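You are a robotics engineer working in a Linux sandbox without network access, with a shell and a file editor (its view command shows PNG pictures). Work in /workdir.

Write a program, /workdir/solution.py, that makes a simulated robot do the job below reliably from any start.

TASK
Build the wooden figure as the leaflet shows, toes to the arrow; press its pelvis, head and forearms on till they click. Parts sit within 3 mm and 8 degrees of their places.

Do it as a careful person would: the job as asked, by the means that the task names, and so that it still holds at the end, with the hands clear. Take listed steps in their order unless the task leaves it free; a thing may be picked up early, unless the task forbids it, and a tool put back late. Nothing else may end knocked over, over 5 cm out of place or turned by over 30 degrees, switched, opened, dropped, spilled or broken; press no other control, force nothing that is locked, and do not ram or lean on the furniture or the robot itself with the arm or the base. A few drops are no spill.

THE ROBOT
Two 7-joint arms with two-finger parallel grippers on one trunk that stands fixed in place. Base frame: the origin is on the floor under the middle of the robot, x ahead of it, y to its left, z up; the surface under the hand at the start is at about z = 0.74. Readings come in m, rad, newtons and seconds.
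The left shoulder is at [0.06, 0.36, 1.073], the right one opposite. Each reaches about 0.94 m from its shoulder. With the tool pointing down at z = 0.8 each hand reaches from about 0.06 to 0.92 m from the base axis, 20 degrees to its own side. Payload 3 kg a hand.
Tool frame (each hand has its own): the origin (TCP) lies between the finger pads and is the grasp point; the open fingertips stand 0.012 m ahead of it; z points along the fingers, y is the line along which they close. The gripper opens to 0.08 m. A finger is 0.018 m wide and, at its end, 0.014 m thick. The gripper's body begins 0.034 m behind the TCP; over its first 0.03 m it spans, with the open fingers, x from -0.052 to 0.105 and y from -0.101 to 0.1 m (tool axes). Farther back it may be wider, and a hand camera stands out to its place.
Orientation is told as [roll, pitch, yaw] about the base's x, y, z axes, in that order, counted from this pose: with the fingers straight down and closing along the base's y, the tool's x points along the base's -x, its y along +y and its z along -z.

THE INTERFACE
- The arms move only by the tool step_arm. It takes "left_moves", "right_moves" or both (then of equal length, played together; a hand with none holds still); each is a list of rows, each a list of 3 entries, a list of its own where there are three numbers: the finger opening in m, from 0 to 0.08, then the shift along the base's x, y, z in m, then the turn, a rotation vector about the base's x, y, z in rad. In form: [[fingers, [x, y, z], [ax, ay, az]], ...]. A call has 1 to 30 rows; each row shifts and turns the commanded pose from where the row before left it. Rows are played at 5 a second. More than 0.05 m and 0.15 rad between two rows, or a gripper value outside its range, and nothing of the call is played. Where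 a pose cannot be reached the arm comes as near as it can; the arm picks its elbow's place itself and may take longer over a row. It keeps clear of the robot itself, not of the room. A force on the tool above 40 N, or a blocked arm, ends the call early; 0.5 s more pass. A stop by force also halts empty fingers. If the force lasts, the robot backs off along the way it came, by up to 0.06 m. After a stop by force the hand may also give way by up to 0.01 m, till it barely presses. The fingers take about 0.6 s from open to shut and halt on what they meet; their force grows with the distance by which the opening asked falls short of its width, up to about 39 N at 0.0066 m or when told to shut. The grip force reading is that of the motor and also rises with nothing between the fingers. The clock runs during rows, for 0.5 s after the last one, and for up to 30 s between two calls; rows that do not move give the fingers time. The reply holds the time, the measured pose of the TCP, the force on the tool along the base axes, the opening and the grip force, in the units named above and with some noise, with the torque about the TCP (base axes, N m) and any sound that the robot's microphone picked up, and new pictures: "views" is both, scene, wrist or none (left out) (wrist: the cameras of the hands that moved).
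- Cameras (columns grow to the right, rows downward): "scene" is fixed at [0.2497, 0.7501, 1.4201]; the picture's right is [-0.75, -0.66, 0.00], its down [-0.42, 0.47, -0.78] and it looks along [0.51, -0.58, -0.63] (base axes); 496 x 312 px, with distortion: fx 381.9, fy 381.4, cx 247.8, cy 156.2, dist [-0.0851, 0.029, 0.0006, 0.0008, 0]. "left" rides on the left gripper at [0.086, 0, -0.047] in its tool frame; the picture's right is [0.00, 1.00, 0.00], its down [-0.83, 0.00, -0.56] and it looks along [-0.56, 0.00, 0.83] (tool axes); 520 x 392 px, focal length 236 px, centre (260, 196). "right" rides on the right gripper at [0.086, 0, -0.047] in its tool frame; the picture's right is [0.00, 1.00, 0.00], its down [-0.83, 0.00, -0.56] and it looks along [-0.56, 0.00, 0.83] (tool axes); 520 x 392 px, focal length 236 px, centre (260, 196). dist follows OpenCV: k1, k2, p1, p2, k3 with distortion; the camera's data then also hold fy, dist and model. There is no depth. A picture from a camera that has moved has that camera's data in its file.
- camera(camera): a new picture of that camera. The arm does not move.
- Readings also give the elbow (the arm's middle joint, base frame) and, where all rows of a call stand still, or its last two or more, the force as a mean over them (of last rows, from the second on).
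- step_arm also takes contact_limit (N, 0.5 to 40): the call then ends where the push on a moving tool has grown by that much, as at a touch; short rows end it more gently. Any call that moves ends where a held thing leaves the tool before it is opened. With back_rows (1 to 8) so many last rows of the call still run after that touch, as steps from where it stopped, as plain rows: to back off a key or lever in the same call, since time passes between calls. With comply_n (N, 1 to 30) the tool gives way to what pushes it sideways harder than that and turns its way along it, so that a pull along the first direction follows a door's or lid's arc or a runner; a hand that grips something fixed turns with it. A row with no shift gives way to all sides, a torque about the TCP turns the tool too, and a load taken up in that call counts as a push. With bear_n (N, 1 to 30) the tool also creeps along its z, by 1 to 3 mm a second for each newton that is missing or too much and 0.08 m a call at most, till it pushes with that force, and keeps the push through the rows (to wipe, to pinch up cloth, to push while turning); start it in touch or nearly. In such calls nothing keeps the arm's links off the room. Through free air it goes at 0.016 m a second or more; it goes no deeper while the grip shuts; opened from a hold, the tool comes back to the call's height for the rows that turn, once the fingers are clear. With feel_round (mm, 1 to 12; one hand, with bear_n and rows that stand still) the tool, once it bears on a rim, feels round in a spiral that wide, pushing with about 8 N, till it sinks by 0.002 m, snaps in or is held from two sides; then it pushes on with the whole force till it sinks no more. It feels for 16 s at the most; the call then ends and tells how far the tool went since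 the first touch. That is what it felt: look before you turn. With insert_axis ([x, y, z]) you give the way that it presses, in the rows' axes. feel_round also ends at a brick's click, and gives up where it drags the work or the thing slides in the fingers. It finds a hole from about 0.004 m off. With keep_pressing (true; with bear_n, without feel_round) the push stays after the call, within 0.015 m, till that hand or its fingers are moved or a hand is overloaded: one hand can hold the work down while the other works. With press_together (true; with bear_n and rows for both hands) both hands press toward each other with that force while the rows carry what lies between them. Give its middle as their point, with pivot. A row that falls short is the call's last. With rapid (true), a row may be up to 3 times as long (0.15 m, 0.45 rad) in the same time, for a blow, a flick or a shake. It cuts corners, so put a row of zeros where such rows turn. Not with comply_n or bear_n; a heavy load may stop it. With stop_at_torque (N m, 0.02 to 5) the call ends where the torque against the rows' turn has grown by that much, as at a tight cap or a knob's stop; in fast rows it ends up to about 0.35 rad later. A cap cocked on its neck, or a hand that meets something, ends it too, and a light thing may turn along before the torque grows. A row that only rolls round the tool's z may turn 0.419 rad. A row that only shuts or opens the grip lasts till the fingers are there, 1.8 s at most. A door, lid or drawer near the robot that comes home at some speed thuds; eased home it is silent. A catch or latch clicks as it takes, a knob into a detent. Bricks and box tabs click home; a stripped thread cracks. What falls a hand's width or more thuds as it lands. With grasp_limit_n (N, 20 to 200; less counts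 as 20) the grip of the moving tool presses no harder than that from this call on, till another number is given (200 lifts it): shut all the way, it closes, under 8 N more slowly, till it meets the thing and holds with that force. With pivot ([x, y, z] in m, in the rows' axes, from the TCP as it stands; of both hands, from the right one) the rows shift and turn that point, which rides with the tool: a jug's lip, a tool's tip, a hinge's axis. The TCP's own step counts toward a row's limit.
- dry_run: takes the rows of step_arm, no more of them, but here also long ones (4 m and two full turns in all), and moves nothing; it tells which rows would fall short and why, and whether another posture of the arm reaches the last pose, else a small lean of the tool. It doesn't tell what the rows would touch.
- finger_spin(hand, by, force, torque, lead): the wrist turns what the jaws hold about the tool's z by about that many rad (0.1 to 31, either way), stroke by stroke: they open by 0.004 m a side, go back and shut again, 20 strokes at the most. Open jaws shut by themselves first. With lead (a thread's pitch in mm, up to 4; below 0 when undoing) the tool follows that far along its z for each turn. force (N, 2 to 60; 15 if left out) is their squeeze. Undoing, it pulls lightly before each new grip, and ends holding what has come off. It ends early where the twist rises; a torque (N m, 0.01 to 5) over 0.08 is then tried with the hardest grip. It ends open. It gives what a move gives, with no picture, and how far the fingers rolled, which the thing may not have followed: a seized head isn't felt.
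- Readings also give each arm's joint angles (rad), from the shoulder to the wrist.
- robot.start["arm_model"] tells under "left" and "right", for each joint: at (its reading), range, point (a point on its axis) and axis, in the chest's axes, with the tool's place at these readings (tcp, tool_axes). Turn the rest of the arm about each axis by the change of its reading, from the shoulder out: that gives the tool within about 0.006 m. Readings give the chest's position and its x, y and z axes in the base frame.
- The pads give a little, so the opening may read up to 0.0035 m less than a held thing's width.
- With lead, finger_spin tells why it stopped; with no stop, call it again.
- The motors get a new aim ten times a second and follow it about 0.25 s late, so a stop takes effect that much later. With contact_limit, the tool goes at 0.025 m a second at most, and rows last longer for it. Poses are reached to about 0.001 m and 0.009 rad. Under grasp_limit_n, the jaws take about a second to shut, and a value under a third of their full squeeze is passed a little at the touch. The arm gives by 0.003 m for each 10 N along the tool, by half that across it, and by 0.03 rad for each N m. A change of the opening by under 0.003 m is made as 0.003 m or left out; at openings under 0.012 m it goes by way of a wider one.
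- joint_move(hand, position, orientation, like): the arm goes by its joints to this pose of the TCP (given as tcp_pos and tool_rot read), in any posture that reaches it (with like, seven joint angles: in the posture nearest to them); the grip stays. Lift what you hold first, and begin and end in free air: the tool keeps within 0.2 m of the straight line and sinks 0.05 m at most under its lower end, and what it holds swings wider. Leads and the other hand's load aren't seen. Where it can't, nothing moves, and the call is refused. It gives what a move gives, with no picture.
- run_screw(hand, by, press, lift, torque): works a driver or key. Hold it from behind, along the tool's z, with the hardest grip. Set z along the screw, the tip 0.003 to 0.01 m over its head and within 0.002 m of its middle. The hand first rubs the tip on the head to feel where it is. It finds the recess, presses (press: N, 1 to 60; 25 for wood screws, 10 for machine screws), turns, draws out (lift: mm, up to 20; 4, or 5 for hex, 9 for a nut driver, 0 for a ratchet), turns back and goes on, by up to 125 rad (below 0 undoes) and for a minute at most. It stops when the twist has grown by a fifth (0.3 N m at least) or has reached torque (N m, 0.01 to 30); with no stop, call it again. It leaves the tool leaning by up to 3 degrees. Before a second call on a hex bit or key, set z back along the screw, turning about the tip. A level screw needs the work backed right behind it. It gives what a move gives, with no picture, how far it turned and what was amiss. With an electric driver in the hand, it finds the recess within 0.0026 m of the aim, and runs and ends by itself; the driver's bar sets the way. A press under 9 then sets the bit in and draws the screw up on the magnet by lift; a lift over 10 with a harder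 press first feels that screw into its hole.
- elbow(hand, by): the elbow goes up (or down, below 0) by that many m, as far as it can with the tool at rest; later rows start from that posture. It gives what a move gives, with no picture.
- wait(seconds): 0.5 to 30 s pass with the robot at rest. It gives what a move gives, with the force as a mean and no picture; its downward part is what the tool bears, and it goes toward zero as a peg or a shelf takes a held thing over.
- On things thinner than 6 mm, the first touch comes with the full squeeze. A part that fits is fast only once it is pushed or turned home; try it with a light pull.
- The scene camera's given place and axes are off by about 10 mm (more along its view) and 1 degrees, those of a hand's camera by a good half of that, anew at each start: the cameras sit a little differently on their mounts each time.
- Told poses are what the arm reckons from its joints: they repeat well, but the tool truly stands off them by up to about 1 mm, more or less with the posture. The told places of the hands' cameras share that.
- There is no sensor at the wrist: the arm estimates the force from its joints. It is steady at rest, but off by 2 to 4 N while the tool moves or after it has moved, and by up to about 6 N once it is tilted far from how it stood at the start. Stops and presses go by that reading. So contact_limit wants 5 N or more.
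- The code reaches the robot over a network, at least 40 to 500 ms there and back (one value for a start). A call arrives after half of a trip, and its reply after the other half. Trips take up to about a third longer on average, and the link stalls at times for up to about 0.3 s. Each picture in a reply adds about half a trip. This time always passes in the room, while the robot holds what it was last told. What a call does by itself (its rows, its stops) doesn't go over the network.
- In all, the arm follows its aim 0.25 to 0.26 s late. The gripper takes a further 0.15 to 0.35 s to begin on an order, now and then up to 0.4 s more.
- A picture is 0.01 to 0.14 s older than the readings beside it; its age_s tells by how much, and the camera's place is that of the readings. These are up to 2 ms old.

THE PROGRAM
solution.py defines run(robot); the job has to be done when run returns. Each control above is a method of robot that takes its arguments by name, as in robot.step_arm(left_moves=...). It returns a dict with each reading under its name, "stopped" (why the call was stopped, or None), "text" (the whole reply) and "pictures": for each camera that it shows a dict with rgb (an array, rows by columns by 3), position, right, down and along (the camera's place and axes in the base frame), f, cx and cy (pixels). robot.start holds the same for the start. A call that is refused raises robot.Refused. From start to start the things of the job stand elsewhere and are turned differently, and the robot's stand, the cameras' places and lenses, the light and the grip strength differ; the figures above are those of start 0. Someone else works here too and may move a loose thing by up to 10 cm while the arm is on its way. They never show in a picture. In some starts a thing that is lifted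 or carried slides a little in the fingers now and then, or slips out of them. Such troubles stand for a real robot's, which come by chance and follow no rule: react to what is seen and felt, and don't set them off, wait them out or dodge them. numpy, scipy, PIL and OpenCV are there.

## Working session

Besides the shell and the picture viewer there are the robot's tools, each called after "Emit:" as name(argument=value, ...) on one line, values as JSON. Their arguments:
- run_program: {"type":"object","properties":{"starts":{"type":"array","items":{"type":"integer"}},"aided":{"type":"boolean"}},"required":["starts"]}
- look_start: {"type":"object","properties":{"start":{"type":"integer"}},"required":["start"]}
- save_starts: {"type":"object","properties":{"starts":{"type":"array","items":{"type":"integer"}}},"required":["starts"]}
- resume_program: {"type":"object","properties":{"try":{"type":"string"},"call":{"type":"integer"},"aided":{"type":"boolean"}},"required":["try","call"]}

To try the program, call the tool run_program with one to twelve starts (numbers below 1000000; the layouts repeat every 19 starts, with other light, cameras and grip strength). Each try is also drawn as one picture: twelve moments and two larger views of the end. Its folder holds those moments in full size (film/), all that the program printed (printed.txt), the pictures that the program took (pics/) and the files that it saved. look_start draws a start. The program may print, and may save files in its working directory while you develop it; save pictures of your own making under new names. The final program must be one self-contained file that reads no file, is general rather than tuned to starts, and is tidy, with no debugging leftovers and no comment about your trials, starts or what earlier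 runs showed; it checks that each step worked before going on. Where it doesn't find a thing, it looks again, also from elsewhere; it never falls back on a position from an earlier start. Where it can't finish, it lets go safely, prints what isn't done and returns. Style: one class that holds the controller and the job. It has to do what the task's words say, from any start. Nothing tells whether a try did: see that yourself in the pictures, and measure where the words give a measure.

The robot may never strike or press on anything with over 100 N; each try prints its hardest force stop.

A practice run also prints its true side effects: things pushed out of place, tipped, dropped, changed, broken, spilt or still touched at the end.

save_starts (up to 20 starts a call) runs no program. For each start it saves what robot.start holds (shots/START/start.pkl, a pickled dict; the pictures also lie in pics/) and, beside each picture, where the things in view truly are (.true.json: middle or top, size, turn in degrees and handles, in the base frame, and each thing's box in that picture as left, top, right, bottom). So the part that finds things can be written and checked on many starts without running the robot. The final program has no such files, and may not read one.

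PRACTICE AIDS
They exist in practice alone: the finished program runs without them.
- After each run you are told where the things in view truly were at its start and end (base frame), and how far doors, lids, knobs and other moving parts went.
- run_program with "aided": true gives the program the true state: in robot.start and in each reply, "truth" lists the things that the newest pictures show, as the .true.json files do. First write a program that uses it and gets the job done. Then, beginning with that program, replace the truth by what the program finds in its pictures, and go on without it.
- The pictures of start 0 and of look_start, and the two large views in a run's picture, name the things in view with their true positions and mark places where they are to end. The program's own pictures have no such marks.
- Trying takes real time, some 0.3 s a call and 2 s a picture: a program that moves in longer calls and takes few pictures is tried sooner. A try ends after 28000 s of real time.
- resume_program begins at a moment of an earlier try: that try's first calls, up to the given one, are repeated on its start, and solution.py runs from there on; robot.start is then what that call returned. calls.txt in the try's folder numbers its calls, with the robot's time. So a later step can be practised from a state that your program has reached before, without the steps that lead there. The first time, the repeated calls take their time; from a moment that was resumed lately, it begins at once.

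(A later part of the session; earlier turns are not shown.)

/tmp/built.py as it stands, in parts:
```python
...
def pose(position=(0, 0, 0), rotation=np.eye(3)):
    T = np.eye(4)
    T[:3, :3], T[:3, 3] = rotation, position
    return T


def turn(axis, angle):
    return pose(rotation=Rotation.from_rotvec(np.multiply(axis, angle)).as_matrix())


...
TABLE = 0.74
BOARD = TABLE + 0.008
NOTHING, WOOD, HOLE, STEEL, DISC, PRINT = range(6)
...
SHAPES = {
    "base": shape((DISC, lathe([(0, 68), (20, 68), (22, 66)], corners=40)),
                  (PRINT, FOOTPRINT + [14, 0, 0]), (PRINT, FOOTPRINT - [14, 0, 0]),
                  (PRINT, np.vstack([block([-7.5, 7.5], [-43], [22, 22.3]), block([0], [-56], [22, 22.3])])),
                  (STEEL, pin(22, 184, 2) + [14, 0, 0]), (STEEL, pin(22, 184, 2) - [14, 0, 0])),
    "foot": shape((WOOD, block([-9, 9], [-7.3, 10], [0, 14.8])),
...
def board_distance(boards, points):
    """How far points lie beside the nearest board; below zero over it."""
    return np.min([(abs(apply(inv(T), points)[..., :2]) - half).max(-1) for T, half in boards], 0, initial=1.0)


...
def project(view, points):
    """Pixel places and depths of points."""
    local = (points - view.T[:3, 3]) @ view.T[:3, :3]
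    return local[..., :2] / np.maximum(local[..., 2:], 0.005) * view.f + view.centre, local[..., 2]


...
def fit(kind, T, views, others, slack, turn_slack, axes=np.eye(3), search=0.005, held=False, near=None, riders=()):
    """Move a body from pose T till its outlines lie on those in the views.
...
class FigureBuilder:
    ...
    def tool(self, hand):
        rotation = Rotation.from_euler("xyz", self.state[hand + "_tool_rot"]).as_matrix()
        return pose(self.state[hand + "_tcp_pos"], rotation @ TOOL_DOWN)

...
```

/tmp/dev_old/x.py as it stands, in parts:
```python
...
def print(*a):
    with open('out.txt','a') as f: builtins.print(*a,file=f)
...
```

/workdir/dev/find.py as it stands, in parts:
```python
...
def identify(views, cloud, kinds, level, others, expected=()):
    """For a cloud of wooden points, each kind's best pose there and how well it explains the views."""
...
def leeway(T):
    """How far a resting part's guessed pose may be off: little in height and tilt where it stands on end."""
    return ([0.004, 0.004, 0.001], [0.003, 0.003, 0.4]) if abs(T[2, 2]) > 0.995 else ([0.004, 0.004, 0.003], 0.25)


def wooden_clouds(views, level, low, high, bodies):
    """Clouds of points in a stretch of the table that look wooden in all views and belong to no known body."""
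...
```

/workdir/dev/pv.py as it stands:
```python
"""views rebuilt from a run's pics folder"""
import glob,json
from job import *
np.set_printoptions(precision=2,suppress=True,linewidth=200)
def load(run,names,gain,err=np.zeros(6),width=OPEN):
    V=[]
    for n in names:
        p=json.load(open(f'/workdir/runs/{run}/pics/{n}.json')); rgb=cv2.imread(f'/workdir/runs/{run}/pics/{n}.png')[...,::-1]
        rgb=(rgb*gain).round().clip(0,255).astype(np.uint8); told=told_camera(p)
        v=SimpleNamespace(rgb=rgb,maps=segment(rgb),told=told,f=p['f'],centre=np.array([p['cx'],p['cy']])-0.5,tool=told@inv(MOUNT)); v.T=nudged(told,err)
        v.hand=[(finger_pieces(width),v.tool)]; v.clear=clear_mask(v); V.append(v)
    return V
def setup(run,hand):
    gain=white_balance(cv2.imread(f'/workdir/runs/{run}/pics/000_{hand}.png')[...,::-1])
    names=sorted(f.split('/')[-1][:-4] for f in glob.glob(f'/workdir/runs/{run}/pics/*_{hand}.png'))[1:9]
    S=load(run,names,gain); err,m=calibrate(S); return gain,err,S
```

```bash
cd /workdir/dev; export OPENBLAS_NUM_THREADS=1; cat > t142b.py <<'E'
from pv import *
from builtins import print
import pickle
V,S,boards=pickle.load(open('/tmp/v142.pkl','rb'))
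level=lambda p:np.where(board_distance(boards,p)<0.002,BOARD,TABLE)
def show(kind,T): return f"{kind} {1000*T[:3,3]} z {T[:3,2]} x {T[:3,0]}"
print('thr',0.35e6*SHAPES['forearm'].volume**(2/3))
for W in (S,V[:8]):
  for c in wooden_clouds(W,level,(0.6,-0.35),(0.7,-0.15),[]):
    r=identify(W,c,{'forearm'},level,[]); print(len(c),1000*c.mean(0),[(s,show(k,T)) for k,(s,T) in r.items()])
T=pose([.639,-.2415,.748])
for yaw in np.radians(np.arange(0,180,22.5)):
    T3,sh,c=fit('forearm',T@turn(Z,yaw),V[8:],[],*leeway(T),search=0.006); print(np.degrees(yaw),show('f',T3),sh,c)
tiles=[]
for v in V:
    p=project(v,np.array([.639,-.2415,.78]))[0]; im=cv2.getRectSubPix(np.ascontiguousarray(v.rgb[...,::-1]),(70,70),tuple(map(float,p))); m=cv2.getRectSubPix(v.maps[WOOD],(70,70),tuple(map(float,p)))
    tiles.append(cv2.resize(np.vstack([im,np.dstack([m]*3)]),None,fx=2.5,fy=2.5))
cv2.imwrite('/workdir/v/a.png',np.hstack(tiles))
E
python3 t142b.py; grep -n "def fetch" -A75 job.py | head -150
```

```text
thr 144.20183116243146
134 [ 638.99 -301.13  780.82] [(np.float64(458.63168028387673), 'forearm [ 639.05 -301.14  748.77] z [-0.  0.  1.] x [ 0.01 -1.    0.  ]')]
127 [ 639.02 -241.18  779.82] [(np.float64(448.10949037116575), 'forearm [ 638.95 -241.14  748.84] z [-0.  0.  1.] x [ 0.01 -1.    0.  ]')]
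136 [ 641.88 -247.15  781.31] [(np.float64(185.65960760788548), 'forearm [ 643.07 -247.46  748.  ] z [ 0. -0.  1.] x [ 0.49 -0.87 -0.  ]')]
0.0 f [ 640.07 -241.87  748.69] z [ 0. -0.  1.] x [ 1.   -0.08 -0.  ] 0.29896907216494845 97
22.5 f [ 640.21 -241.82  748.75] z [ 0. -0.  1.] x [ 0.97  0.24 -0.  ] 0.2916666666666667 96
45.0 f [ 639.93 -241.64  748.58] z [ 0. -0.  1.] x [0.66 0.75 0.  ] 0.28421052631578947 95
67.5 f [ 644.09 -244.38  748.07] z [ 0. -0.  1.] x [-0.43  0.9   0.  ] 0.25 96
90.0 f [ 640.41 -241.96  749.02] z [0. 0. 1.] x [-0.82  0.57  0.  ] 0.28865979381443296 97
112.5 f [ 640.36 -241.89  748.91] z [ 0. -0.  1.] x [-0.86  0.51  0.  ] 0.30526315789473685 95
135.0 f [ 640.31 -241.94  748.87] z [ 0. -0.  1.] x [-0.93  0.37  0.  ] 0.3163265306122449 98
157.5 f [ 640.24 -242.03  748.84] z [ 0. -0.  1.] x [-0.95  0.32  0.  ] 0.3020833333333333 96
413:    def fetch(self, seat):
414-        """Take a part into a hand in such a way that it can go on the seat; gives the hand."""
415-        for _ in range(6):
416-            if not self.seats["pelvis"].part and not close(self.base.T, self.base_home, 0.02, 0.3):
417-                self.set_base()
418-            parts = [part for part in self.loose() if part.kind == seat.kind]
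419-            plan = cheapest(self.plan(part, goals_of(seat)) for part in parts)
420-            if plan:
421-                self.pick(plan)
422-                return plan.hand
423-            if not any(self.ease(part) for part in parts):
424-                break
425-        self.suspect(seat.kind, home_of(seat))
426-        raise Stuck(f"no {seat.kind} can be taken")
427-
428-    def empty_hands(self):
429-        """Draw the hands out of tight places and put down what they hold."""
430-        for hand, part in self.held.items():
431-            if part:
432-                self.fingers(hand, 0.0, 1)
433-                gone = not self.holds(hand)
434-                if gone or part.mounted and part is not self.base:
435-                    self.held[hand] = None
436-                    self.fingers(hand, part.width + 0.008, 4)
437-                if gone:
438-                    part.T, self.in_doubt = part.T if part.mounted else None, True
439-            if self.way_out[hand] is not None:
440-                self.slide(hand, self.way_out[hand], step=0.005, contact_limit=20)
441-                self.way_out[hand] = None
442-        for hand, part in self.held.items():
443-            if part:
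444-                self.put_down(hand, self.free_spots(part))
445-
446-    def lower(self, hand):
447-        """Get rid of a part that can't be brought anywhere: straight down till it touches, open, and up again."""
448-        high = self.tool(hand)
449-        self.slide(hand, shifted(high, (TABLE + 0.012 - high[2, 3]) * Z), contact_limit=8)
450-        self.fingers(hand, self.held[hand].width + 0.012, 4)
451-        self.held[hand] = None
452-        self.slide(hand, high, contact_limit=15)
453-
454-    def persist(self, step, *arguments, tries=8):
455-        """Do a step; after a mishap empty the hands, find what is astray and try another way. Gives what is amiss, if anything."""
456-        self.shunned = []
457-        for _ in range(tries):
458-            try:
459-                self.empty_hands()
460-                if self.in_doubt:
461-                    self.search()
462-                return step(*arguments)
463-            except Exception as mishap:
464-                amiss = str(mishap)
465-                print(f"Mishap: {amiss}.")
466-                self.shunned += [self.last_goal] if self.last_goal else []
467-        return amiss
468-
469-    # ---- the figure ----
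470-
471-    def crowds(self, part, sites, room=None):
472-        """Whether a loose part would be under the base at each site, or too near the figure to be gripped."""
473-        if room is None:
474-            room = 0.018 if part.kind in ROUND and abs(part.T[2, 2]) > 0.95 else 0.03
475-        return cKDTree(apply(part.T, SHAPES[part.kind].skin)[:, :2]).query(sites[..., :2])[0] < 0.068 + room
476-
477-    def shut_off(self, part):
478-        """Whether the figure, once it has grown as far as this part, would keep both arms from a good grip on it."""
479-        seats = list(self.seats.values())
480-        seats = [seat for seat in seats[:max(k for k, seat in enumerate(seats) if seat.kind == part.kind)] if seat.kind != part.kind]
481-        points = np.vstack([self.fixtures] + [apply(facing(self.site) @ seat.on_base, SHAPES[seat.kind].skin) for seat in seats])
482-        grasps = self.grasps(part, points)
483-        for grasp in grasps:
484-            grasp.after = shifted(grasp.tool, LIFT * Z)
485-        return not any(sum(way.cost < 3.5 for way in self.reachable(hand, grasps, points, cKDTree(points))) > 1 for hand in HANDS)
486-
487-    def move_base(self, place):
488-        """Stand the base at a place with its arrow toward the robot, in two goes if need be; tells whether it stands so."""
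```

View /workdir/v/a.png

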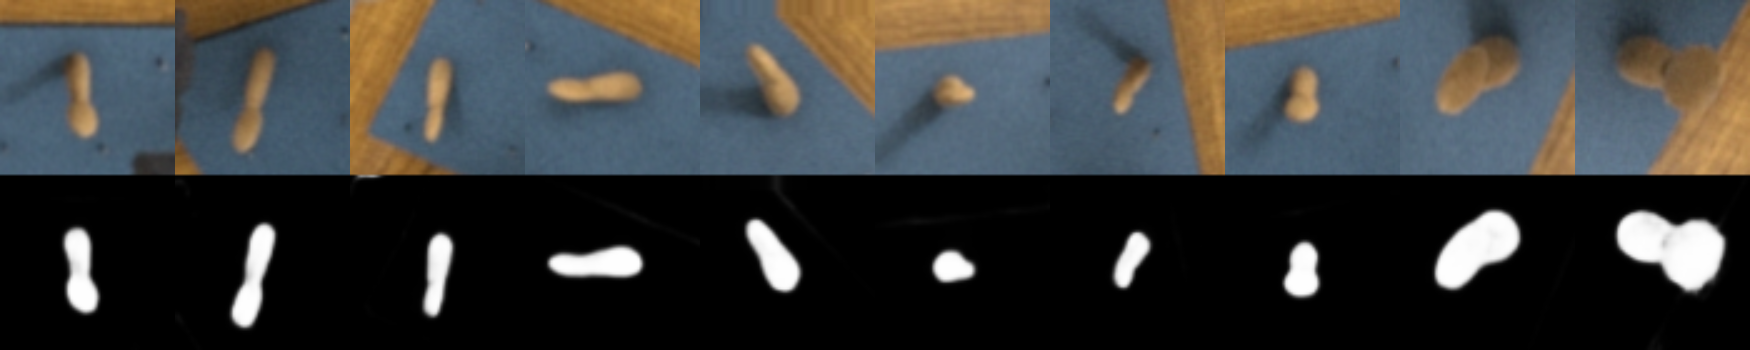

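```bash
cd /workdir/dev; export OPENBLAS_NUM_THREADS=1; cat > t142c.py <<'E'
from pv import *
from builtins import print
import pickle
V,S,boards=pickle.load(open('/tmp/v142.pkl','rb'))
def show(kind,T): return f"{kind} {1000*T[:3,3]} z {T[:3,2]} x {T[:3,0]} tilt {np.degrees(np.arccos(T[2,2])):.1f}"
T=pose([.643,-.2475,.748])@turn(Z,-1.05)
for W in (V[8:],V):
    T3=T
    for s in (0.008,0.003):
        T3,sh,c=fit('forearm',T3,W,[],0.004,0.25,search=s); print(show('f',T3),sh,c)
E
python3 t142c.py; cd ..; ls runs/049_start142/pics | grep -v json | sort -n | awk '{printf "%s ",$0}' | cut -c1-20000 | tr ' ' '\n' | awk -F_ '$1>480 && $1<625' | tr '\n' ' '; sed -n 440,560p runs/049_start142/calls.txt | tr '\n' ';'
```

```text
f [ 639.64 -240.65  751.22] z [ 0.09 -0.2   0.98] x [ 0.02 -0.98 -0.21] tilt 12.8 1.0 80
f [ 639.62 -240.63  751.24] z [ 0.09 -0.2   0.97] x [-0.   -0.98 -0.21] tilt 12.9 1.0 80
f [ 639.25 -240.5   750.67] z [ 0.09 -0.21  0.97] x [ 0.02 -0.98 -0.21] tilt 13.1 0.952054794520548 292
f [ 639.23 -240.47  750.71] z [ 0.09 -0.21  0.97] x [-0.   -0.98 -0.21] tilt 13.1 0.9593220338983051 295
483_left.png 485_left.png 487_left.png 489_left.png 491_left.png 493_left.png 496_right.png 498_right.png 501_right.png 503_right.png 505_right.png 507_right.png 509_right.png 512_right.png 515_right.png 516_right.png 520_right.png 525_right.png 526_right.png 527_right.png 530_right.png 534_right.png 537_right.png 538_right.png 541_left.png 543_left.png 546_left.png 548_left.png 550_left.png 552_left.png 554_left.png 556_left.png 559_right.png 561_right.png 565_right.png 567_right.png 569_right.png 571_right.png 573_right.png 575_right.png 578_right.png 580_right.png 583_left.png 585_left.png 587_left.png 589_left.png 591_left.png 593_left.png 595_left.png 597_left.png 601_right.png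 603_right.png 606_right.png 608_right.png 610_right.png 612_right.png 614_right.png 616_right.png 618_right.png 619_right.png 622_left.png 624_left.png 440 1240.5 s joint_move;441 1242.5 s step_arm;442 1244.8 s joint_move;443 1245.9 s step_arm;444 1248.8 s joint_move;445 1250.9 s joint_move;446 1252.1 s step_arm;447 1255.7 s joint_move;448 1256.9 s step_arm;449 1259.2 s joint_move;450 1260.3 s step_arm;451 1262.5 s joint_move;452 1263.6 s step_arm;453 1267.0 s joint_move;454 1268.2 s step_arm;455 1271.8 s joint_move;456 1273.0 s step_arm;457 1290.5 s joint_move;458 1292.9 s joint_move;459 1294.0 s step_arm;460 1296.6 s step_arm;461 1302.2 s step_arm;462 1305.2 s step_arm;463 1306.7 s step_arm;464 1309.0 s step_arm;465 1311.5 s joint_move;466 1313.6 s joint_move;467 1315.9 s joint_move;468 1318.3 s joint_move;469 1319.5 s step_arm;470 1321.7 s step_arm;471 1324.3 s step_arm;472 1326.8 s step_arm;473 1330.6 s step_arm;474 1331.8 s step_arm;475 1335.8 s step_arm;476 1338.6 s step_arm;477 1341.1 s step_arm;478 1349.1 s joint_move;479 1352.0 s joint_move;480 1353.9 s step_arm;481 1356.5 s step_arm;482 1360.6 s joint_move;483 1362.9 s joint_move;484 1364.0 s step_arm;485 1366.3 s joint_move;486 1367.4 s step_arm;487 1369.8 s joint_move;488 1371.5 s joint_move;489 1372.7 s step_arm;490 1376.2 s joint_move;491 1377.4 s step_arm;492 1379.7 s joint_move;493 1380.9 s step_arm;494 1383.0 s joint_move;495 1384.2 s step_arm;496 1387.5 s joint_move;497 1388.7 s step_arm;498 1392.3 s joint_move;499 1393.5 s step_arm;500 1397.1 s joint_move;501 1399.4 s joint_move;502 1400.6 s step_arm;503 1403.0 s joint_move;504 1404.1 s step_arm;505 1406.7 s joint_move;506 1408.3 s joint_move;507 1409.5 s step_arm;508 1413.0 s joint_move;509 1414.2 s step_arm;510 1416.4 s joint_move;511 1417.6 s step_arm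;512 1419.8 s joint_move;513 1420.9 s step_arm;514 1424.3 s joint_move;515 1425.4 s step_arm;516 1429.1 s joint_move;517 1430.3 s step_arm;518 1435.4 s joint_move;519 1436.9 s joint_move;520 1438.0 s step_arm;521 1441.3 s joint_move;522 1442.4 s step_arm;523 1445.2 s joint_move;524 1447.6 s joint_move;525 1448.8 s step_arm;526 1451.0 s joint_move;527 1452.2 s step_arm;528 1455.2 s joint_move;529 1456.4 s step_arm;530 1460.0 s joint_move;531 1461.2 s step_arm;532 1463.3 s joint_move;533 1464.5 s step_arm;534 1466.8 s joint_move;535 1467.9 s step_arm;536 1471.3 s joint_move;537 1472.5 s step_arm;538 1476.1 s joint_move;539 1477.3 s step_arm;540 1481.0 s joint_move;541 1483.3 s joint_move;542 1484.4 s step_arm;543 1486.7 s joint_move;544 1487.9 s step_arm;545 1490.9 s joint_move;546 1493.6 s joint_move;547 1495.5 s step_arm;548 1499.1 s joint_move;549 1500.2 s step_arm;550 1502.6 s joint_move;551 1503.8 s step_arm;552 1506.0 s joint_move;553 1507.2 s step_arm;554 1510.5 s joint_move;555 1511.6 s step_arm;556 1515.3 s joint_move;557 1516.4 s step_arm;558 1527.7 s joint_move;559 1528.8 s step_arm;560 1531.6 s step_arm;
```

```bash
cd /workdir/dev; sed -n 1,412p job.py
```

```text
from sight import *

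HOVER = 0.025
LIFT = 0.045
ROUND = ("shin", "knee", "thigh", "waist", "neck", "head", "upper arm")
CLICKING = ("pelvis", "head", "forearm")
# Where each part is gripped: the point and the width in mm, the line of closing (None: any across the part), a cost.
GRIPS = {
    "base": [((0, 0, 156), 32, X, 0), ((0, 0, 166), 32, X, 1), ((0, 0, 177), 32, X, 4),
             ((14, 0, 166), 4, Y, 3), ((-14, 0, 166), 4, Y, 3)],
    "foot": [((0, 0, 8), 18, X, 0), ((0, -12.5, 5), 45, Y, 2), ((0, 0, 7.5), 15, Z, 2), ((0, -12.4, 7.4), 47, unit(Y + 0.32 * Z), 3)],
    "shin": [((0, 0, 43), 20, None, 0), ((0, 0, 30), 19, None, 1), ((0, 0, 29), 58, Z, 3), ((0, 0, 12), 16.5, None, 4)],
    "knee": [((0, 0, 7), 18, None, 0), ((0, 0, 7), 14, Z, 3)],
    "thigh": [((0, 0, 44), 24, None, 0), ((0, 0, 32), 23, None, 1), ((0, 0, 29), 58, Z, 3), ((0, 0, 12), 20, None, 4)],
    "pelvis": [((0, 0, 15), 52, X, 0), ((0, 0, 15), 29, Y, 1), ((10, 0, 16), 32, Z, 3), ((-10, 0, 16), 32, Z, 3),
               *[((0, 0, z), 6, line, 4) for z in (55, 112) for line in (X, Y)]],
    "waist": [((0, 0, 8.5), 26, None, 0), ((0, 0, 8.5), 17, Z, 3)],
    "chest": [((0, 0, 41), 32, Y, 0), ((0, 0, 30), 32, Y, 1), ((0, 0, 16), 49, X, 1), ((0, 0, 25), 51, Z, 3),
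              ((45, 0, 54), 4.6, Y, 3), ((-45, 0, 54), 4.6, Y, 3)],
    "neck": [((0, 0, 6), 17, None, 0), ((0, 0, 6), 12, Z, 3), ((0, 0, 3), 17, None, 4), ((0, 0, 9), 17, None, 4)],
    "head": [((0, 0, 22), 29, None, 0), ((0, 0, 20.5), 41, Z, 3)],
    "upper arm": [((0, 0, 31), 17, None, 0), ((0, 0, 20), 18, None, 0.2), ((0, 0, 30.5), 61, Z, 3),
                  ((0, 0, 8), 18, None, 4), ((0, 0, 45), 14.5, None, 4)],
    "forearm": [((0, 0, 55), 8.5, Y, 0), ((0, 0, 28), 12.5, None, 1.5), ((0, 0, 10), 15.5, None, 4), ((0, 0, 40), 11, None, 4),
                ((0, 0, 55), 17, X, 4), ((0, 0, 35), 70.5, Z, 6)],
}
# Grasps for want of better ones: by how much the closing fingers turn the part, and how far off its middle they take it.
MAKESHIFTS = [(0, 0.005), (0, -0.005), (0.35, 0), (-0.35, 0), (0.7, 0), (-0.7, 0)]
# The ways of their own that may point up when parts are put down, with costs; the others stand or lie on any side.
# A foot may be let go aslant, so that it tips onto its sole or its side.
RESTS = {"pelvis": [((0, 1, -0.11), 0), ((0, -1, -0.11), 0)],
         "foot": [(Z, 0), *[((side * x, y, z), cost) for side in (1, -1)
                            for x, y, z, cost in ((0.47, 0, 0.88, 1), (1, 0, 0, 4), (0.92, 0.12, -0.37, 3))]]}


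def figure_seats():
    """The parts' places in the leaflet's order: each on a pin of its carrier, with its pose there and the pin's length."""
    seats = {"base": SimpleNamespace(name="base", kind="base", on_base=np.eye(4), part=None)}

    def add(kind, hand, carrier, at, pin):
        name, side = f"{hand} {kind}".strip(), -HANDS.get(hand, 0)
        spins = np.radians(np.arange(0, 360, 30) if kind in ROUND else side * np.array([35, 50, 65]) if kind == "foot" else [0, 180])
        at, carrier = pose(at[:3, 3] / 1000, at[:3, :3]), seats[carrier]
        seats[name] = SimpleNamespace(name=name, kind=kind, side=side, carrier=carrier, at=at, on_base=carrier.on_base @ at,
                                      pin=pin / 1000, spins=spins, spin=0.0, part=None, threaded=False)

    for (kind, z), hand in itertools.product((("foot", 22), ("shin", 37), ("knee", 95), ("thigh", 109)), HANDS):
        add(kind, hand, "base", pose([-14 * HANDS[hand], 0, z]), 184 - z)
    add("pelvis", "", "base", pose([0, 0, 168]), 16)
    for kind, z in (("waist", 32), ("chest", 48.8), ("neck", 100), ("head", 112.5)):
        add(kind, "", "pelvis", pose([0, 0, z]), 127 - z)
    for hand in HANDS:
        add("upper arm", hand, "chest", shoulder(-HANDS[hand]) @ pose([0, 0, 9]), 18.5)
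    for hand in HANDS:
        add("forearm", hand, hand + " upper arm", pose([0, 0, 50.8]), 10.2)
    return seats


def cheapest(ways):
    """The way that costs least, or None where there is no possible one."""
    return min((way for way in ways if way and np.isfinite(way.cost)), key=lambda way: way.cost, default=None)


def home_of(seat):
    return seat.carrier.part.T @ seat.at


def goals_of(seat):
    """The poses in which a part may end on a seat, each with the heights over it at which it may be let go."""
    depths = [seat.pin] if seat.kind in CLICKING else [seat.pin - 0.001, seat.pin - 0.004, 0.07, 0.055, 0.04, 0.03, 0.02]
    heights = [seat.pin - depth for depth in depths if depth <= min(seat.pin, 0.08)]
    return [SimpleNamespace(T=home_of(seat) @ turn(Z, spin), axis=home_of(seat)[:3, 2], spin=spin, hover=seat.pin + HOVER,
                            heights=heights, cost=0.0, tip=apply(home_of(seat), seat.pin * Z)) for spin in seat.spins]


def facing(place):
    """The base's pose at a place, with its arrow toward the robot."""
    return pose(place) @ turn(Z, -np.pi / 2)


def behind(places, site, spread):
    """Whether places lie behind a site, as the robot sees it, and no farther than spread to its side."""
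    return (places[..., 0] > site[0] - 0.05) & (abs(places[..., 1] - site[1]) < spread)


def table_goal(T, cost, fall=0.0):
    """A pose on the table in which a part may end; it may be let go up to fall above it."""
    return SimpleNamespace(T=T, axis=Z, hover=0.035, heights=list(np.arange(0, fall + 0.001, 0.003)), cost=cost, tip=None)


def stands(hover, tip, kind, grip):
    """Tool poses behind which the camera can watch a pin's tip, with the poses halfway there and their costs.

    Where the fingers or their load would hide the tip, the tool is tipped and drawn back till the camera looks over them.
    """
    def droop(points):
        return np.arctan2(MOUNT[0, 3] - points[..., 0], points[..., 2] - MOUNT[2, 3])

    skyline = min(droop(apply(grip, SHAPES[kind].pieces[0].corners)).min(), droop(np.array([0.01, 0, 0.013])))
    for pitch, back in ((0, 0), (0, 0.03), (0.3, 0.03), (0.6, 0.04), (0.9, 0.05)):
        stand = backed(hover @ turn(Y, -pitch), back)
        if droop(apply(inv(backed(stand, 0.06)), tip)) < skyline - 0.1:
            break
    return [(stand, backed(hover @ turn(Y, -pitch / 2), back / 2), pitch)] + [(hover, hover, 2.5)] * bool(back)


class Job(Sight):
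    def __init__(self, robot):
        super().__init__(robot)
        self.seats = figure_seats()
        self.seats["base"].part = self.base
        self.site = self.base_home = None
        self.in_doubt, self.searches = False, 0

    # ---- planning ----

    def viewpoints(self, hand, T, opening, points, load=None):
        """Two tool poses behind T, some way apart, from which to look at what lies before it; or None."""
        poses = np.array([T @ pose([0, aside, -0.06]) for aside in (0, 0.04, -0.04, 0.06, -0.06)])
        free = self.gripper_room(poses, opening, points) > 0.005
        if load:
            tree, skin = load
            free &= [tree.query(apply(T, skin), distance_upper_bound=0.02)[0].min() > 0.008 for T in poses]
        stretch = np.linalg.norm(poses[:, :3, 3] - 0.21 * T[:3, 2] - self.arms[hand]["points"][1], axis=1)
        pairs = [[a, b] for a, b in ((1, 2), (3, 0), (4, 0)) if free[[0, a, b]].all()]
        return list(poses[min(pairs, key=lambda pair: max(*stretch[pair], 0.73))]) if pairs else None

    def grasps(self, part, points, skew=0.0, aside=0.0):
        """The ways in which the gripper fits round a part where it stands; far ones may be taken with the very fingertips."""
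        skin, grasps = apply(part.T, SHAPES[part.kind].skin), []
        around, beside = np.vstack([points, skin]), points[np.linalg.norm(points - middle_of(part), axis=1) < 0.15]
        outward = min((middle_of(part) - arm["points"][1] for arm in self.arms.values()), key=np.linalg.norm)
        for point, width, line, cost in GRIPS[part.kind]:
            point, width = apply(part.T, np.array(point) / 1000), width / 1000
            gripped = pose(point) @ turn(Z, skew) @ pose(-point) @ part.T
            if line is not None:
                lines = [gripped[:3, :3] @ line * side for side in (1, -1)]
            elif abs(gripped[2, 2]) > 0.95:
                lines = [unit(np.cross(gripped[:3, 2], apply(turn(Z, k * np.pi / 6 + skew), outward * [1, 1, 0]))) for k in range(12)]
            else:
                lines = [unit(np.cross(gripped[:3, 2], Z)) * side for side in (1, -1)]
            lines = [unit(line * [1, 1, 0.3]) if abs(line[2]) < 0.15 and not part.mounted else line for line in lines if abs(line[2]) < 0.45]
            tilts = [15, 27, 38, 49, 62] + [75, 90] * (part.mounted and part is not self.base)
            for line, tilt in itertools.product(lines, np.radians([0] + tilts + [-tilt for tilt in tilts])):
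                T = frame(point, line[2] * line - Z, np.cross(Z, line)) @ turn(Y, tilt)
                for shy in (0, 0.008):
                    grasp = self.fitted(T @ pose([aside, 0, -shy]), point, width, around, beside, 0.035 * abs(skew))
                    if grasp:
                        lean = np.arccos(np.clip(-T[:3, 2] @ part.T[:3, 2], -1, 1)) if part.mounted else abs(tilt)
                        grasp.grip = inv(grasp.tool) @ gripped
                        end_on = max(grasp.grip[:3, 2] @ unit(MOUNT[:3, 3]) - 0.85, 0) * (part.kind == "forearm" and not part.mounted)
                        grasp.cost += cost + lean + 50 * shy + 10 * end_on
                        grasps.append(grasp)
                        if np.linalg.norm(outward) < 0.89 or T[:3, 2] @ unit(outward) < 0.5:
                            break
        return grasps

    def fitted(self, T, point, width, around, beside, wider):
        """A grasp at tool pose T, raised till the fingertips are off the table, if the pads still meet the point.

        The open gripper has to keep clear of the points around it, and the closing fingers of those beside the part.
        """
        for spare in (0.016, 0.008):
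            opening = min(width + spare + wider, OPEN)
            tips = apply(T, np.vstack([block(*box.T) for box in gripper_boxes(opening)[:4]]))
            tool = shifted(T, max((self.level(tips) + 0.0012 - tips[:, 2]).max(), 0) * Z)
            x = apply(inv(tool), point)[0]
            if abs(x) > 0.0065:
                tool = shifted(tool, (x - np.sign(x) * 0.0065) * tool[:3, 0] * [1, 1, 0] / (1.001 - tool[2, 0] ** 2))
            x, _, z = apply(inv(tool), point)
            if z < 0.0102:
                room = self.gripper_room([backed(tool, by) for by in (0, 0.02, 0.045)], opening, around).min()
                if room > 0.002 and self.gripper_room([tool], width, beside)[0] > 0.002:
                    return SimpleNamespace(tool=tool, width=width, opening=opening,
                                           cost=30 * np.hypot(x, z) + 60 * (0.016 - spare) + 100 * max(0.006 - room, 0))
        return None

    def placing(self, hand, kind, grip, width, goals, points, tree):
        """The best way for a hand with this grip on a part to bring it to one of the goals, or None."""
        ways, chains, load = [], [], (tree, apply(grip, SHAPES[kind].skin[::5]))
        if kind == "chest" and width < 0.01:
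            # Held by a shoulder pin, it turns in the fingers too easily to be threaded.
            goals = [goal for goal in goals if goal.tip is None]
        for goal in goals:
            final = goal.T @ inv(grip)
            hover = shifted(final, goal.hover * goal.axis)
            if final[2, 2] > 0.45 or self.gripper_room([hover], width + 0.008, points)[0] < 0.006:
                continue
            for height in goal.heights:
                end = shifted(final, height * goal.axis)
                room = self.gripper_room([end, shifted(end, 0.012 * goal.axis), backed(end, 0.03), backed(end, 0.06)], width + 0.008, points).min()
                if room > 0.002 and self.gripper_room([end], width, points)[0] > 0.001:
                    break
            else:
                continue
            for stand, halfway, cost in [(hover, hover, 0.0)] if goal.tip is None else stands(hover, goal.tip, kind, grip):
                viewpoints = [hover] if goal.tip is None else self.viewpoints(hand, stand, width, points, load)
                if viewpoints:
                    cost += goal.cost + 0.3 * goal.heights.index(height) + 100 * max(0.007 - room, 0)
                    ways.append(SimpleNamespace(goal=goal, height=height, hover=hover, viewpoints=viewpoints, cost=cost))
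                    chains.append(viewpoints + [halfway, hover, end, backed(end, 0.06)])
        if ways:
            for way, posture, cost in zip(ways, *self.reach(hand, chains, tree)):
                way.posture, way.cost = posture, way.cost + cost
        return cheapest(ways)

    def reachable(self, hand, grasps, points, tree):
        """Those grasps that a hand can look at, take and go on with, the best first, with viewpoints and posture."""
        shoulder = self.arms[hand]["points"][1]
        ways = [SimpleNamespace(grasp=grasp, hand=hand, viewpoints=self.viewpoints(hand, grasp.tool, OPEN, points))
                for grasp in grasps if np.linalg.norm(backed(grasp.tool, 0.21)[:3, 3] - shoulder) < 0.81]
        ways = [way for way in ways if way.viewpoints]
        if ways:
            for way, posture, cost in zip(ways, *self.reach(hand, [w.viewpoints + [w.grasp.tool, w.grasp.after] for w in ways], tree)):
                way.posture, way.cost = posture, cost + way.grasp.cost - HANDS[hand] * way.grasp.tool[1, 3]
        return sorted((way for way in ways if np.isfinite(way.cost)), key=lambda way: way.cost)

    def plan(self, part, goals, ignored=(), makeshift=(0, 0)):
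        """The best hand and grasp to bring a part to one of the goals (with none: to press it where it is), or None."""
        points, around = self.obstacles(part, *ignored), self.obstacles(*ignored)
        tree, best, grasps = cKDTree(points), None, self.grasps(part, points, *makeshift)
        for grasp in grasps:
            grasp.after = shifted(grasp.tool, -0.008 * part.T[:3, 2] if goals is None else LIFT * Z)
        grasps = [grasp for grasp in grasps if self.gripper_room([grasp.after], grasp.width, points)[0] > 0.001]
        onward = {}
        for way in sorted((way for hand in HANDS for way in self.reachable(hand, grasps, around, tree)), key=lambda way: way.cost):
            if best and way.cost + 0.2 >= best.cost:
                break
            key = (way.hand, *np.round(way.grasp.grip[:3, 2 * (part.kind in ROUND):] * 300).ravel())
            if key not in onward:
                onward[key] = SimpleNamespace(cost=0.0) if goals is None else self.placing(
                    way.hand, part.kind, way.grasp.grip, way.grasp.width, goals, points, tree)
            if onward[key] and (not best or way.cost + onward[key].cost < best.cost):
                best, way.part, way.makeshift, way.cost = way, part, makeshift, way.cost + onward[key].cost
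        return best

    def lies_free(self, kind, T, tree):
        """Whether a part at this pose would rest on one level, well on the table and clear of everything."""
        skin = apply(T, SHAPES[kind].skin[::3])
        return (tree.query(skin)[0].min() > 0.008 and np.ptp(self.level(skin)) == 0
                and skin[:, 0].min() > self.front + 0.015 and self.wall_distance(skin).min() > 0.04)

    def base_places(self, width, room=0.0):
        """Places for the base beside the boards, up to width from the middle line, with so much room round their middle."""
        places = block(np.arange(self.front + 0.08, 0.76, 0.01), np.arange(-width, width, 0.01), [TABLE])
        free = cKDTree(self.obstacles(*self.figure())[:, :2]).query(places[:, :2])[0] >= room
        return places[free & (board_distance(self.boards, places) > 0.073)]

    def base_spots(self):
        """Goals for standing the base where nothing lies: where it stood, or as near to that as may be."""
        T, places = self.base.T, self.base_places(0.5, 0.078)
        distance = np.linalg.norm(places - T[:3, 3], axis=1) + (0 if upright(T) else 9 * (np.linalg.norm(places - T[:3, 3], axis=1) < 0.14))
        goals = [table_goal(frame(places[k], Z, T[:3, 0]) @ turn(Z, yaw), 1 + 10 * distance[k] + abs(yaw))
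                 for k in distance.argsort()[:150:10] for yaw in (0, 0.8, -0.8)]
        return goals + [table_goal(T, 0.0)] * int(upright(T) and not len(self.unseen))

    def free_spots(self, part, *shunned):
        """Goals for putting a part down, as it is held if need be, where there is room and away from the shunned places."""
        if part is self.base:
            return self.base_spots()
        places = block(np.arange(max(self.front + 0.04, 0.4), 0.8, 0.015), np.arange(-0.48, 0.48, 0.015), [TABLE])
        places[:, 2], points = self.level(places), self.obstacles(part)
        size = np.linalg.norm(SHAPES[part.kind].skin - SHAPES[part.kind].middle, axis=1).max() if part.kind in ("pelvis", "chest") else 0.02
        low = np.minimum(cKDTree(points[:, :2]).query(places[:, :2])[0], abs(board_distance(self.boards, places)))
        room = cKDTree(points[points[:, 2] > BOARD + 0.01][:, :2]).query(places[:, :2])[0]
        cost = abs(places[:, 1]) + 0.7 * abs(places[:, 0] - 0.55) + 4 * np.maximum(0.115 - room, 0) + 5 * np.maximum(size + 0.01 - low, 0)
        cost += 1.5 * np.maximum(self.front + 0.09 - places[:, 0], 0)
        cost += 10 * np.maximum(0.16 - cKDTree([self.site, *shunned]).query(places)[0], 0)
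        taken = np.linalg.norm(places - self.site, axis=1) < 0.16
        cost[(low < 0.02) | (room < 0.04) | taken | behind(places, self.site, 0.17)] = np.inf
        rests = [(np.array(upward, float), extra) for upward, extra in RESTS.get(part.kind, [(Z, 0), (Y, 2), (-Y, 2)])]
        if all(upward @ part.T[2, :3] < 0.99 for upward, _ in rests):
            rests.append((part.T[2, :3], 9))
        rests = [(upward, extra and extra + 3 * (upward @ part.T[2, :3] > 0.99)) for upward, extra in rests]
        goals, tree = [], cKDTree(points)
        for hand in [hand for hand in HANDS if self.held[hand] is part] or HANDS:
            prices, enough = np.where(HANDS[hand] * places[:, 1] > -0.1, 5 * cost, np.inf), len(goals) + 48
            while np.isfinite(prices.min()) and len(goals) < enough:
                place = places[prices.argmin()]
                poses = [(resting(part.kind, upward, k * np.pi / 4, place), extra) for upward, extra in rests for k in range(8)]
                if self.held[hand] is part:
                    depth = max(apply(part.grip, SHAPES[part.kind].skin)[:, 2].max(), 0.014)
                    poses += [(frame(place + depth * Z, -Z, turn(Z, k * np.pi / 2)[:3, 0]) @ part.grip, 14) for k in range(4)]
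                goals += [table_goal(T, prices.min() + extra, 0.012 if part.kind == "foot" else 0.006 * (abs(T[2, 2]) < 0.9))
                          for T, extra in poses if self.lies_free(part.kind, T, tree)]
                prices[np.linalg.norm(places - place, axis=1) < 0.07] = np.inf
        return goals + [table_goal(part.T, 20, 0.006)] * (part in self.held.values())

    # ---- handling ----

    def views_from(self, hand, way):
        """Two pictures, from the viewpoints of a grasp or a placing."""
        self.travel(hand, way.viewpoints[0], way.posture)
        return [self.look(hand), self.look(hand, way.viewpoints[1])]

    def grip(self, plan):
        """Look at the part closely and grip it as planned."""
        hand, part, grasp = plan.hand, plan.part, plan.grasp
        self.opening[hand] = OPEN
        views = self.views_from(hand, plan)
        if part.mounted:
            self.measure_mounted(part, views)
        else:
            self.recognise(part, views)
        near = [g for g in self.grasps(part, self.obstacles(part), *plan.makeshift)
                if g.width == grasp.width and close(g.tool, grasp.tool, 0.025, 0.25)]
        near = [g for g in near if settle(self.arms[hand], g.tool[None], self.joints(hand)[None], 12, margin=0.08, pull=0.0)[1][0]]
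        if not near:
            raise Stuck(f"the {part.kind} lies otherwise than it seemed")
        grasp = min(near, key=lambda g: np.linalg.norm(g.grip[:3, 3] - grasp.grip[:3, 3]))
        self.opening[hand], self.way_out[hand] = grasp.opening, backed(grasp.tool, 0.06)
        self.slide(hand, backed(grasp.tool, 0.06), backed(grasp.tool, 0.04))
        if self.slide(hand, grasp.tool, step=0.005, contact_limit=10)["stopped"]:
            raise Stuck(f"the fingers met something on their way to the {part.kind}")
        self.fingers(hand, 0.0, 1)
        if not -0.005 < self.width(hand) - grasp.width < 0.003 + 0.03 * abs(plan.makeshift[0]):
            self.fingers(hand, grasp.opening)
            raise Stuck(f"the fingers didn't close on the {part.kind}")
        part.grip = shifted(grasp.grip, (inv(self.tool(hand)) @ grasp.tool)[:3, 3] * [1, 0, 1])
        part.width, part.taken, part.doubts, self.held[hand] = grasp.width, part.grip, 0, part

    def pick(self, plan):
        """Grip a part, lift it off and see how it sits in the fingers."""
        hand = plan.hand
        self.grip(plan)
        self.way_out[hand] = shifted(self.tool(hand), LIFT * Z)
        self.look(hand, self.way_out[hand], step=0.008, settling=True)
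        if plan.part.doubts:
            self.look(hand, shifted(self.tool(hand), 0.02 * Z), settling=True)
        self.way_out[hand] = None
        self.check_grip(hand)

    def way_to(self, hand, goals):
        part, points = self.held[hand], self.obstacles()
        way = self.placing(hand, part.kind, part.grip, part.width, goals, points, cKDTree(points))
        if way is None:
            raise Stuck(f"the {part.kind} can't be brought to its place in this grip")
        return way

    def let_go(self, hand):
        """Open the fingers and draw back; gives a picture from there."""
        part, self.held[hand] = self.held[hand], None
        self.way_out[hand] = backed(self.tool(hand), 0.06)
        self.fingers(hand, part.width + 0.008, 4)
        view = self.look(hand, self.way_out[hand], step=0.01)
        self.way_out[hand] = None
        return view

    def put_down(self, hand, goals):
        """Lower the held part on one of the goals; one whose hold is unclear is left where it first touches."""
        part, way = self.held[hand], self.way_to(hand, goals)
        self.travel(hand, way.hover, way.posture)
        self.look(hand)
        rest = shifted(way.goal.T @ inv(part.grip), way.height * Z)
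        self.way_out[hand] = shifted(rest, way.goal.hover * Z)
        if not self.slide(hand, self.way_out[hand], shifted(rest, 0.005 * Z), step=0.005, contact_limit=8)["stopped"]:
            self.slide(hand, shifted(rest, -0.0005 * Z), step=0.0012, contact_limit=6)
        elif not part.doubts and not len(self.unseen):
            self.suspect(part.kind, way.goal.T)
            raise Stuck(f"something is in the way under the {part.kind}")
        self.look(hand)
        self.carry(part, way.goal.T)
        view = self.let_go(hand)
        T, share, _ = fit(part.kind, part.T, [view], self.bodies(part), *leeway(part.T))
        self.carry(part, T)
        if share < 0.5:
            self.lose(part, "didn't stay where it was put")

    def set_aside(self, part, *shunned, limit=np.inf, makeshift=(0, 0)):
        """Move a part to a free spot, if a hand can do so with a grasp that costs less than the limit."""
        plan = self.plan(part, self.free_spots(part, *shunned), makeshift=makeshift)
        if not plan or plan.grasp.cost > limit:
            return False
        self.pick(plan)
        self.put_down(plan.hand, self.free_spots(part, *shunned))
        return True

    def clear_round(self, part, works):
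        """Move out of the arm's way those loose parts without which something works on this one; tells whether any was moved."""
        place = middle_of(part)
        blockers = sorted(self.loose(part), key=lambda p: np.linalg.norm(middle_of(p) - place))[:6]

        def shift(blocker, way):
            arm = arm_balls(self.arms[way.hand], way.posture[None])[0][0] - 0.1 * Z
            return self.set_aside(blocker, place, middle_of(blocker), *arm)

        if not works(blockers):
            return False
        if any((way := works([blocker])) and shift(blocker, way) for blocker in blockers):
            return True
        for spared in blockers[::-1]:
            fewer = [blocker for blocker in blockers if blocker is not spared]
            blockers = fewer if works(fewer) else blockers
        way = works(blockers)
        return any([shift(blocker, way) for blocker in blockers])

    def uncover(self, part, goals):
        return self.clear_round(part, lambda blockers: self.plan(part, goals, blockers))

    def remove(self, part):
        """Set a part aside, if need be after what keeps the gripper from it, or with a makeshift; tells whether that was possible."""
        return (self.set_aside(part) or self.uncover(part, self.free_spots(part)) and self.set_aside(part)
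                or any(self.set_aside(part, makeshift=makeshift) for makeshift in MAKESHIFTS))

    def ease(self, part):
        """Make a part easier to take: move it, its neighbours or, as long as that can be lifted, the base."""
        if self.set_aside(part) or self.uncover(part, self.free_spots(part)):
            return True
        if not self.seats["pelvis"].part:
            self.make_way(part)
        return self.remove(part)
```

```bash
cd /workdir/dev; export OPENBLAS_NUM_THREADS=1; cat > t142d.py <<'E'
from pv import *
from builtins import print
run='049_start142'
gain,err,S=setup(run,'right')
names=['501_right','503_right','509_right','515_right','516_right','520_right','525_right','534_right','537_right','538_right','559_right','561_right']
V=load(run,names,gain,err)
tiles=[]
for n,v in zip(names,V):
    im=np.ascontiguousarray(v.rgb[...,::-1]); cv2.putText(im,n,(4,14),0,0.5,(0,255,255),1); tiles.append(cv2.resize(im,None,fx=.8,fy=.8))
    print(n,1000*v.tool[:3,3],v.tool[:3,2],v.tool[:3,0])
cv2.imwrite('/workdir/v/a.png',np.vstack([np.hstack(tiles[k:k+4]) for k in range(0,12,4)]))
E
python3 t142d.py; cat ../runs/049_start142/pics/537_right.json
```

```text
501_right [ 595.43 -121.51 1064.8 ] [-0.2  -0.03 -0.98] [-0.36  0.93  0.05]
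503_right [ 645.7   -96.31 1072.88] [-0.18 -0.08 -0.98] [-0.91 -0.36  0.19]
509_right [ 571.47 -353.46 1047.27] [ 0.02 -0.06 -1.  ] [-0.2  -0.98  0.05]
515_right [ 581.51 -293.51  831.73] [ 0.5   0.36 -0.79] [-0.63 -0.46 -0.62]
516_right [ 627.65 -358.57  832.37] [ 0.5   0.36 -0.79] [-0.64 -0.46 -0.62]
520_right [ 635.44 -304.55  829.48] [ 0.49  0.36 -0.79] [-0.64 -0.47 -0.61]
525_right [ 578.67  117.56 1163.5 ] [ 0.49 -0.45 -0.75] [-0.72 -0.69 -0.06]
534_right [ 542.75  118.72 1099.83] [ 0.52 -0.43 -0.73] [-0.69 -0.72 -0.07]
537_right [ 601.02 -246.08  864.66] [-0.  0. -1.] [-0.02 -1.   -0.  ]
538_right [ 680.66 -246.82  864.43] [ 0.  0. -1.] [-0.01 -1.   -0.  ]
559_right [ 480.87 -373.01 1010.84] [-0.09  0.02 -1.  ] [-1.   -0.    0.09]
561_right [ 437.53 -141.47 1014.18] [-0.16  0.15 -0.98] [-0.95  0.26  0.2 ]
{"position": [0.5997, -0.3321, 0.9116], "right": [-0.9998, 0.0168, 0.0028], "down": [0.0156, 0.8284, 0.5599], "along": [0.0071, 0.5598, -0.8285], "f": 235.5, "cx": 260.0, "cy": 196.0, "age_s": 0.042}
```

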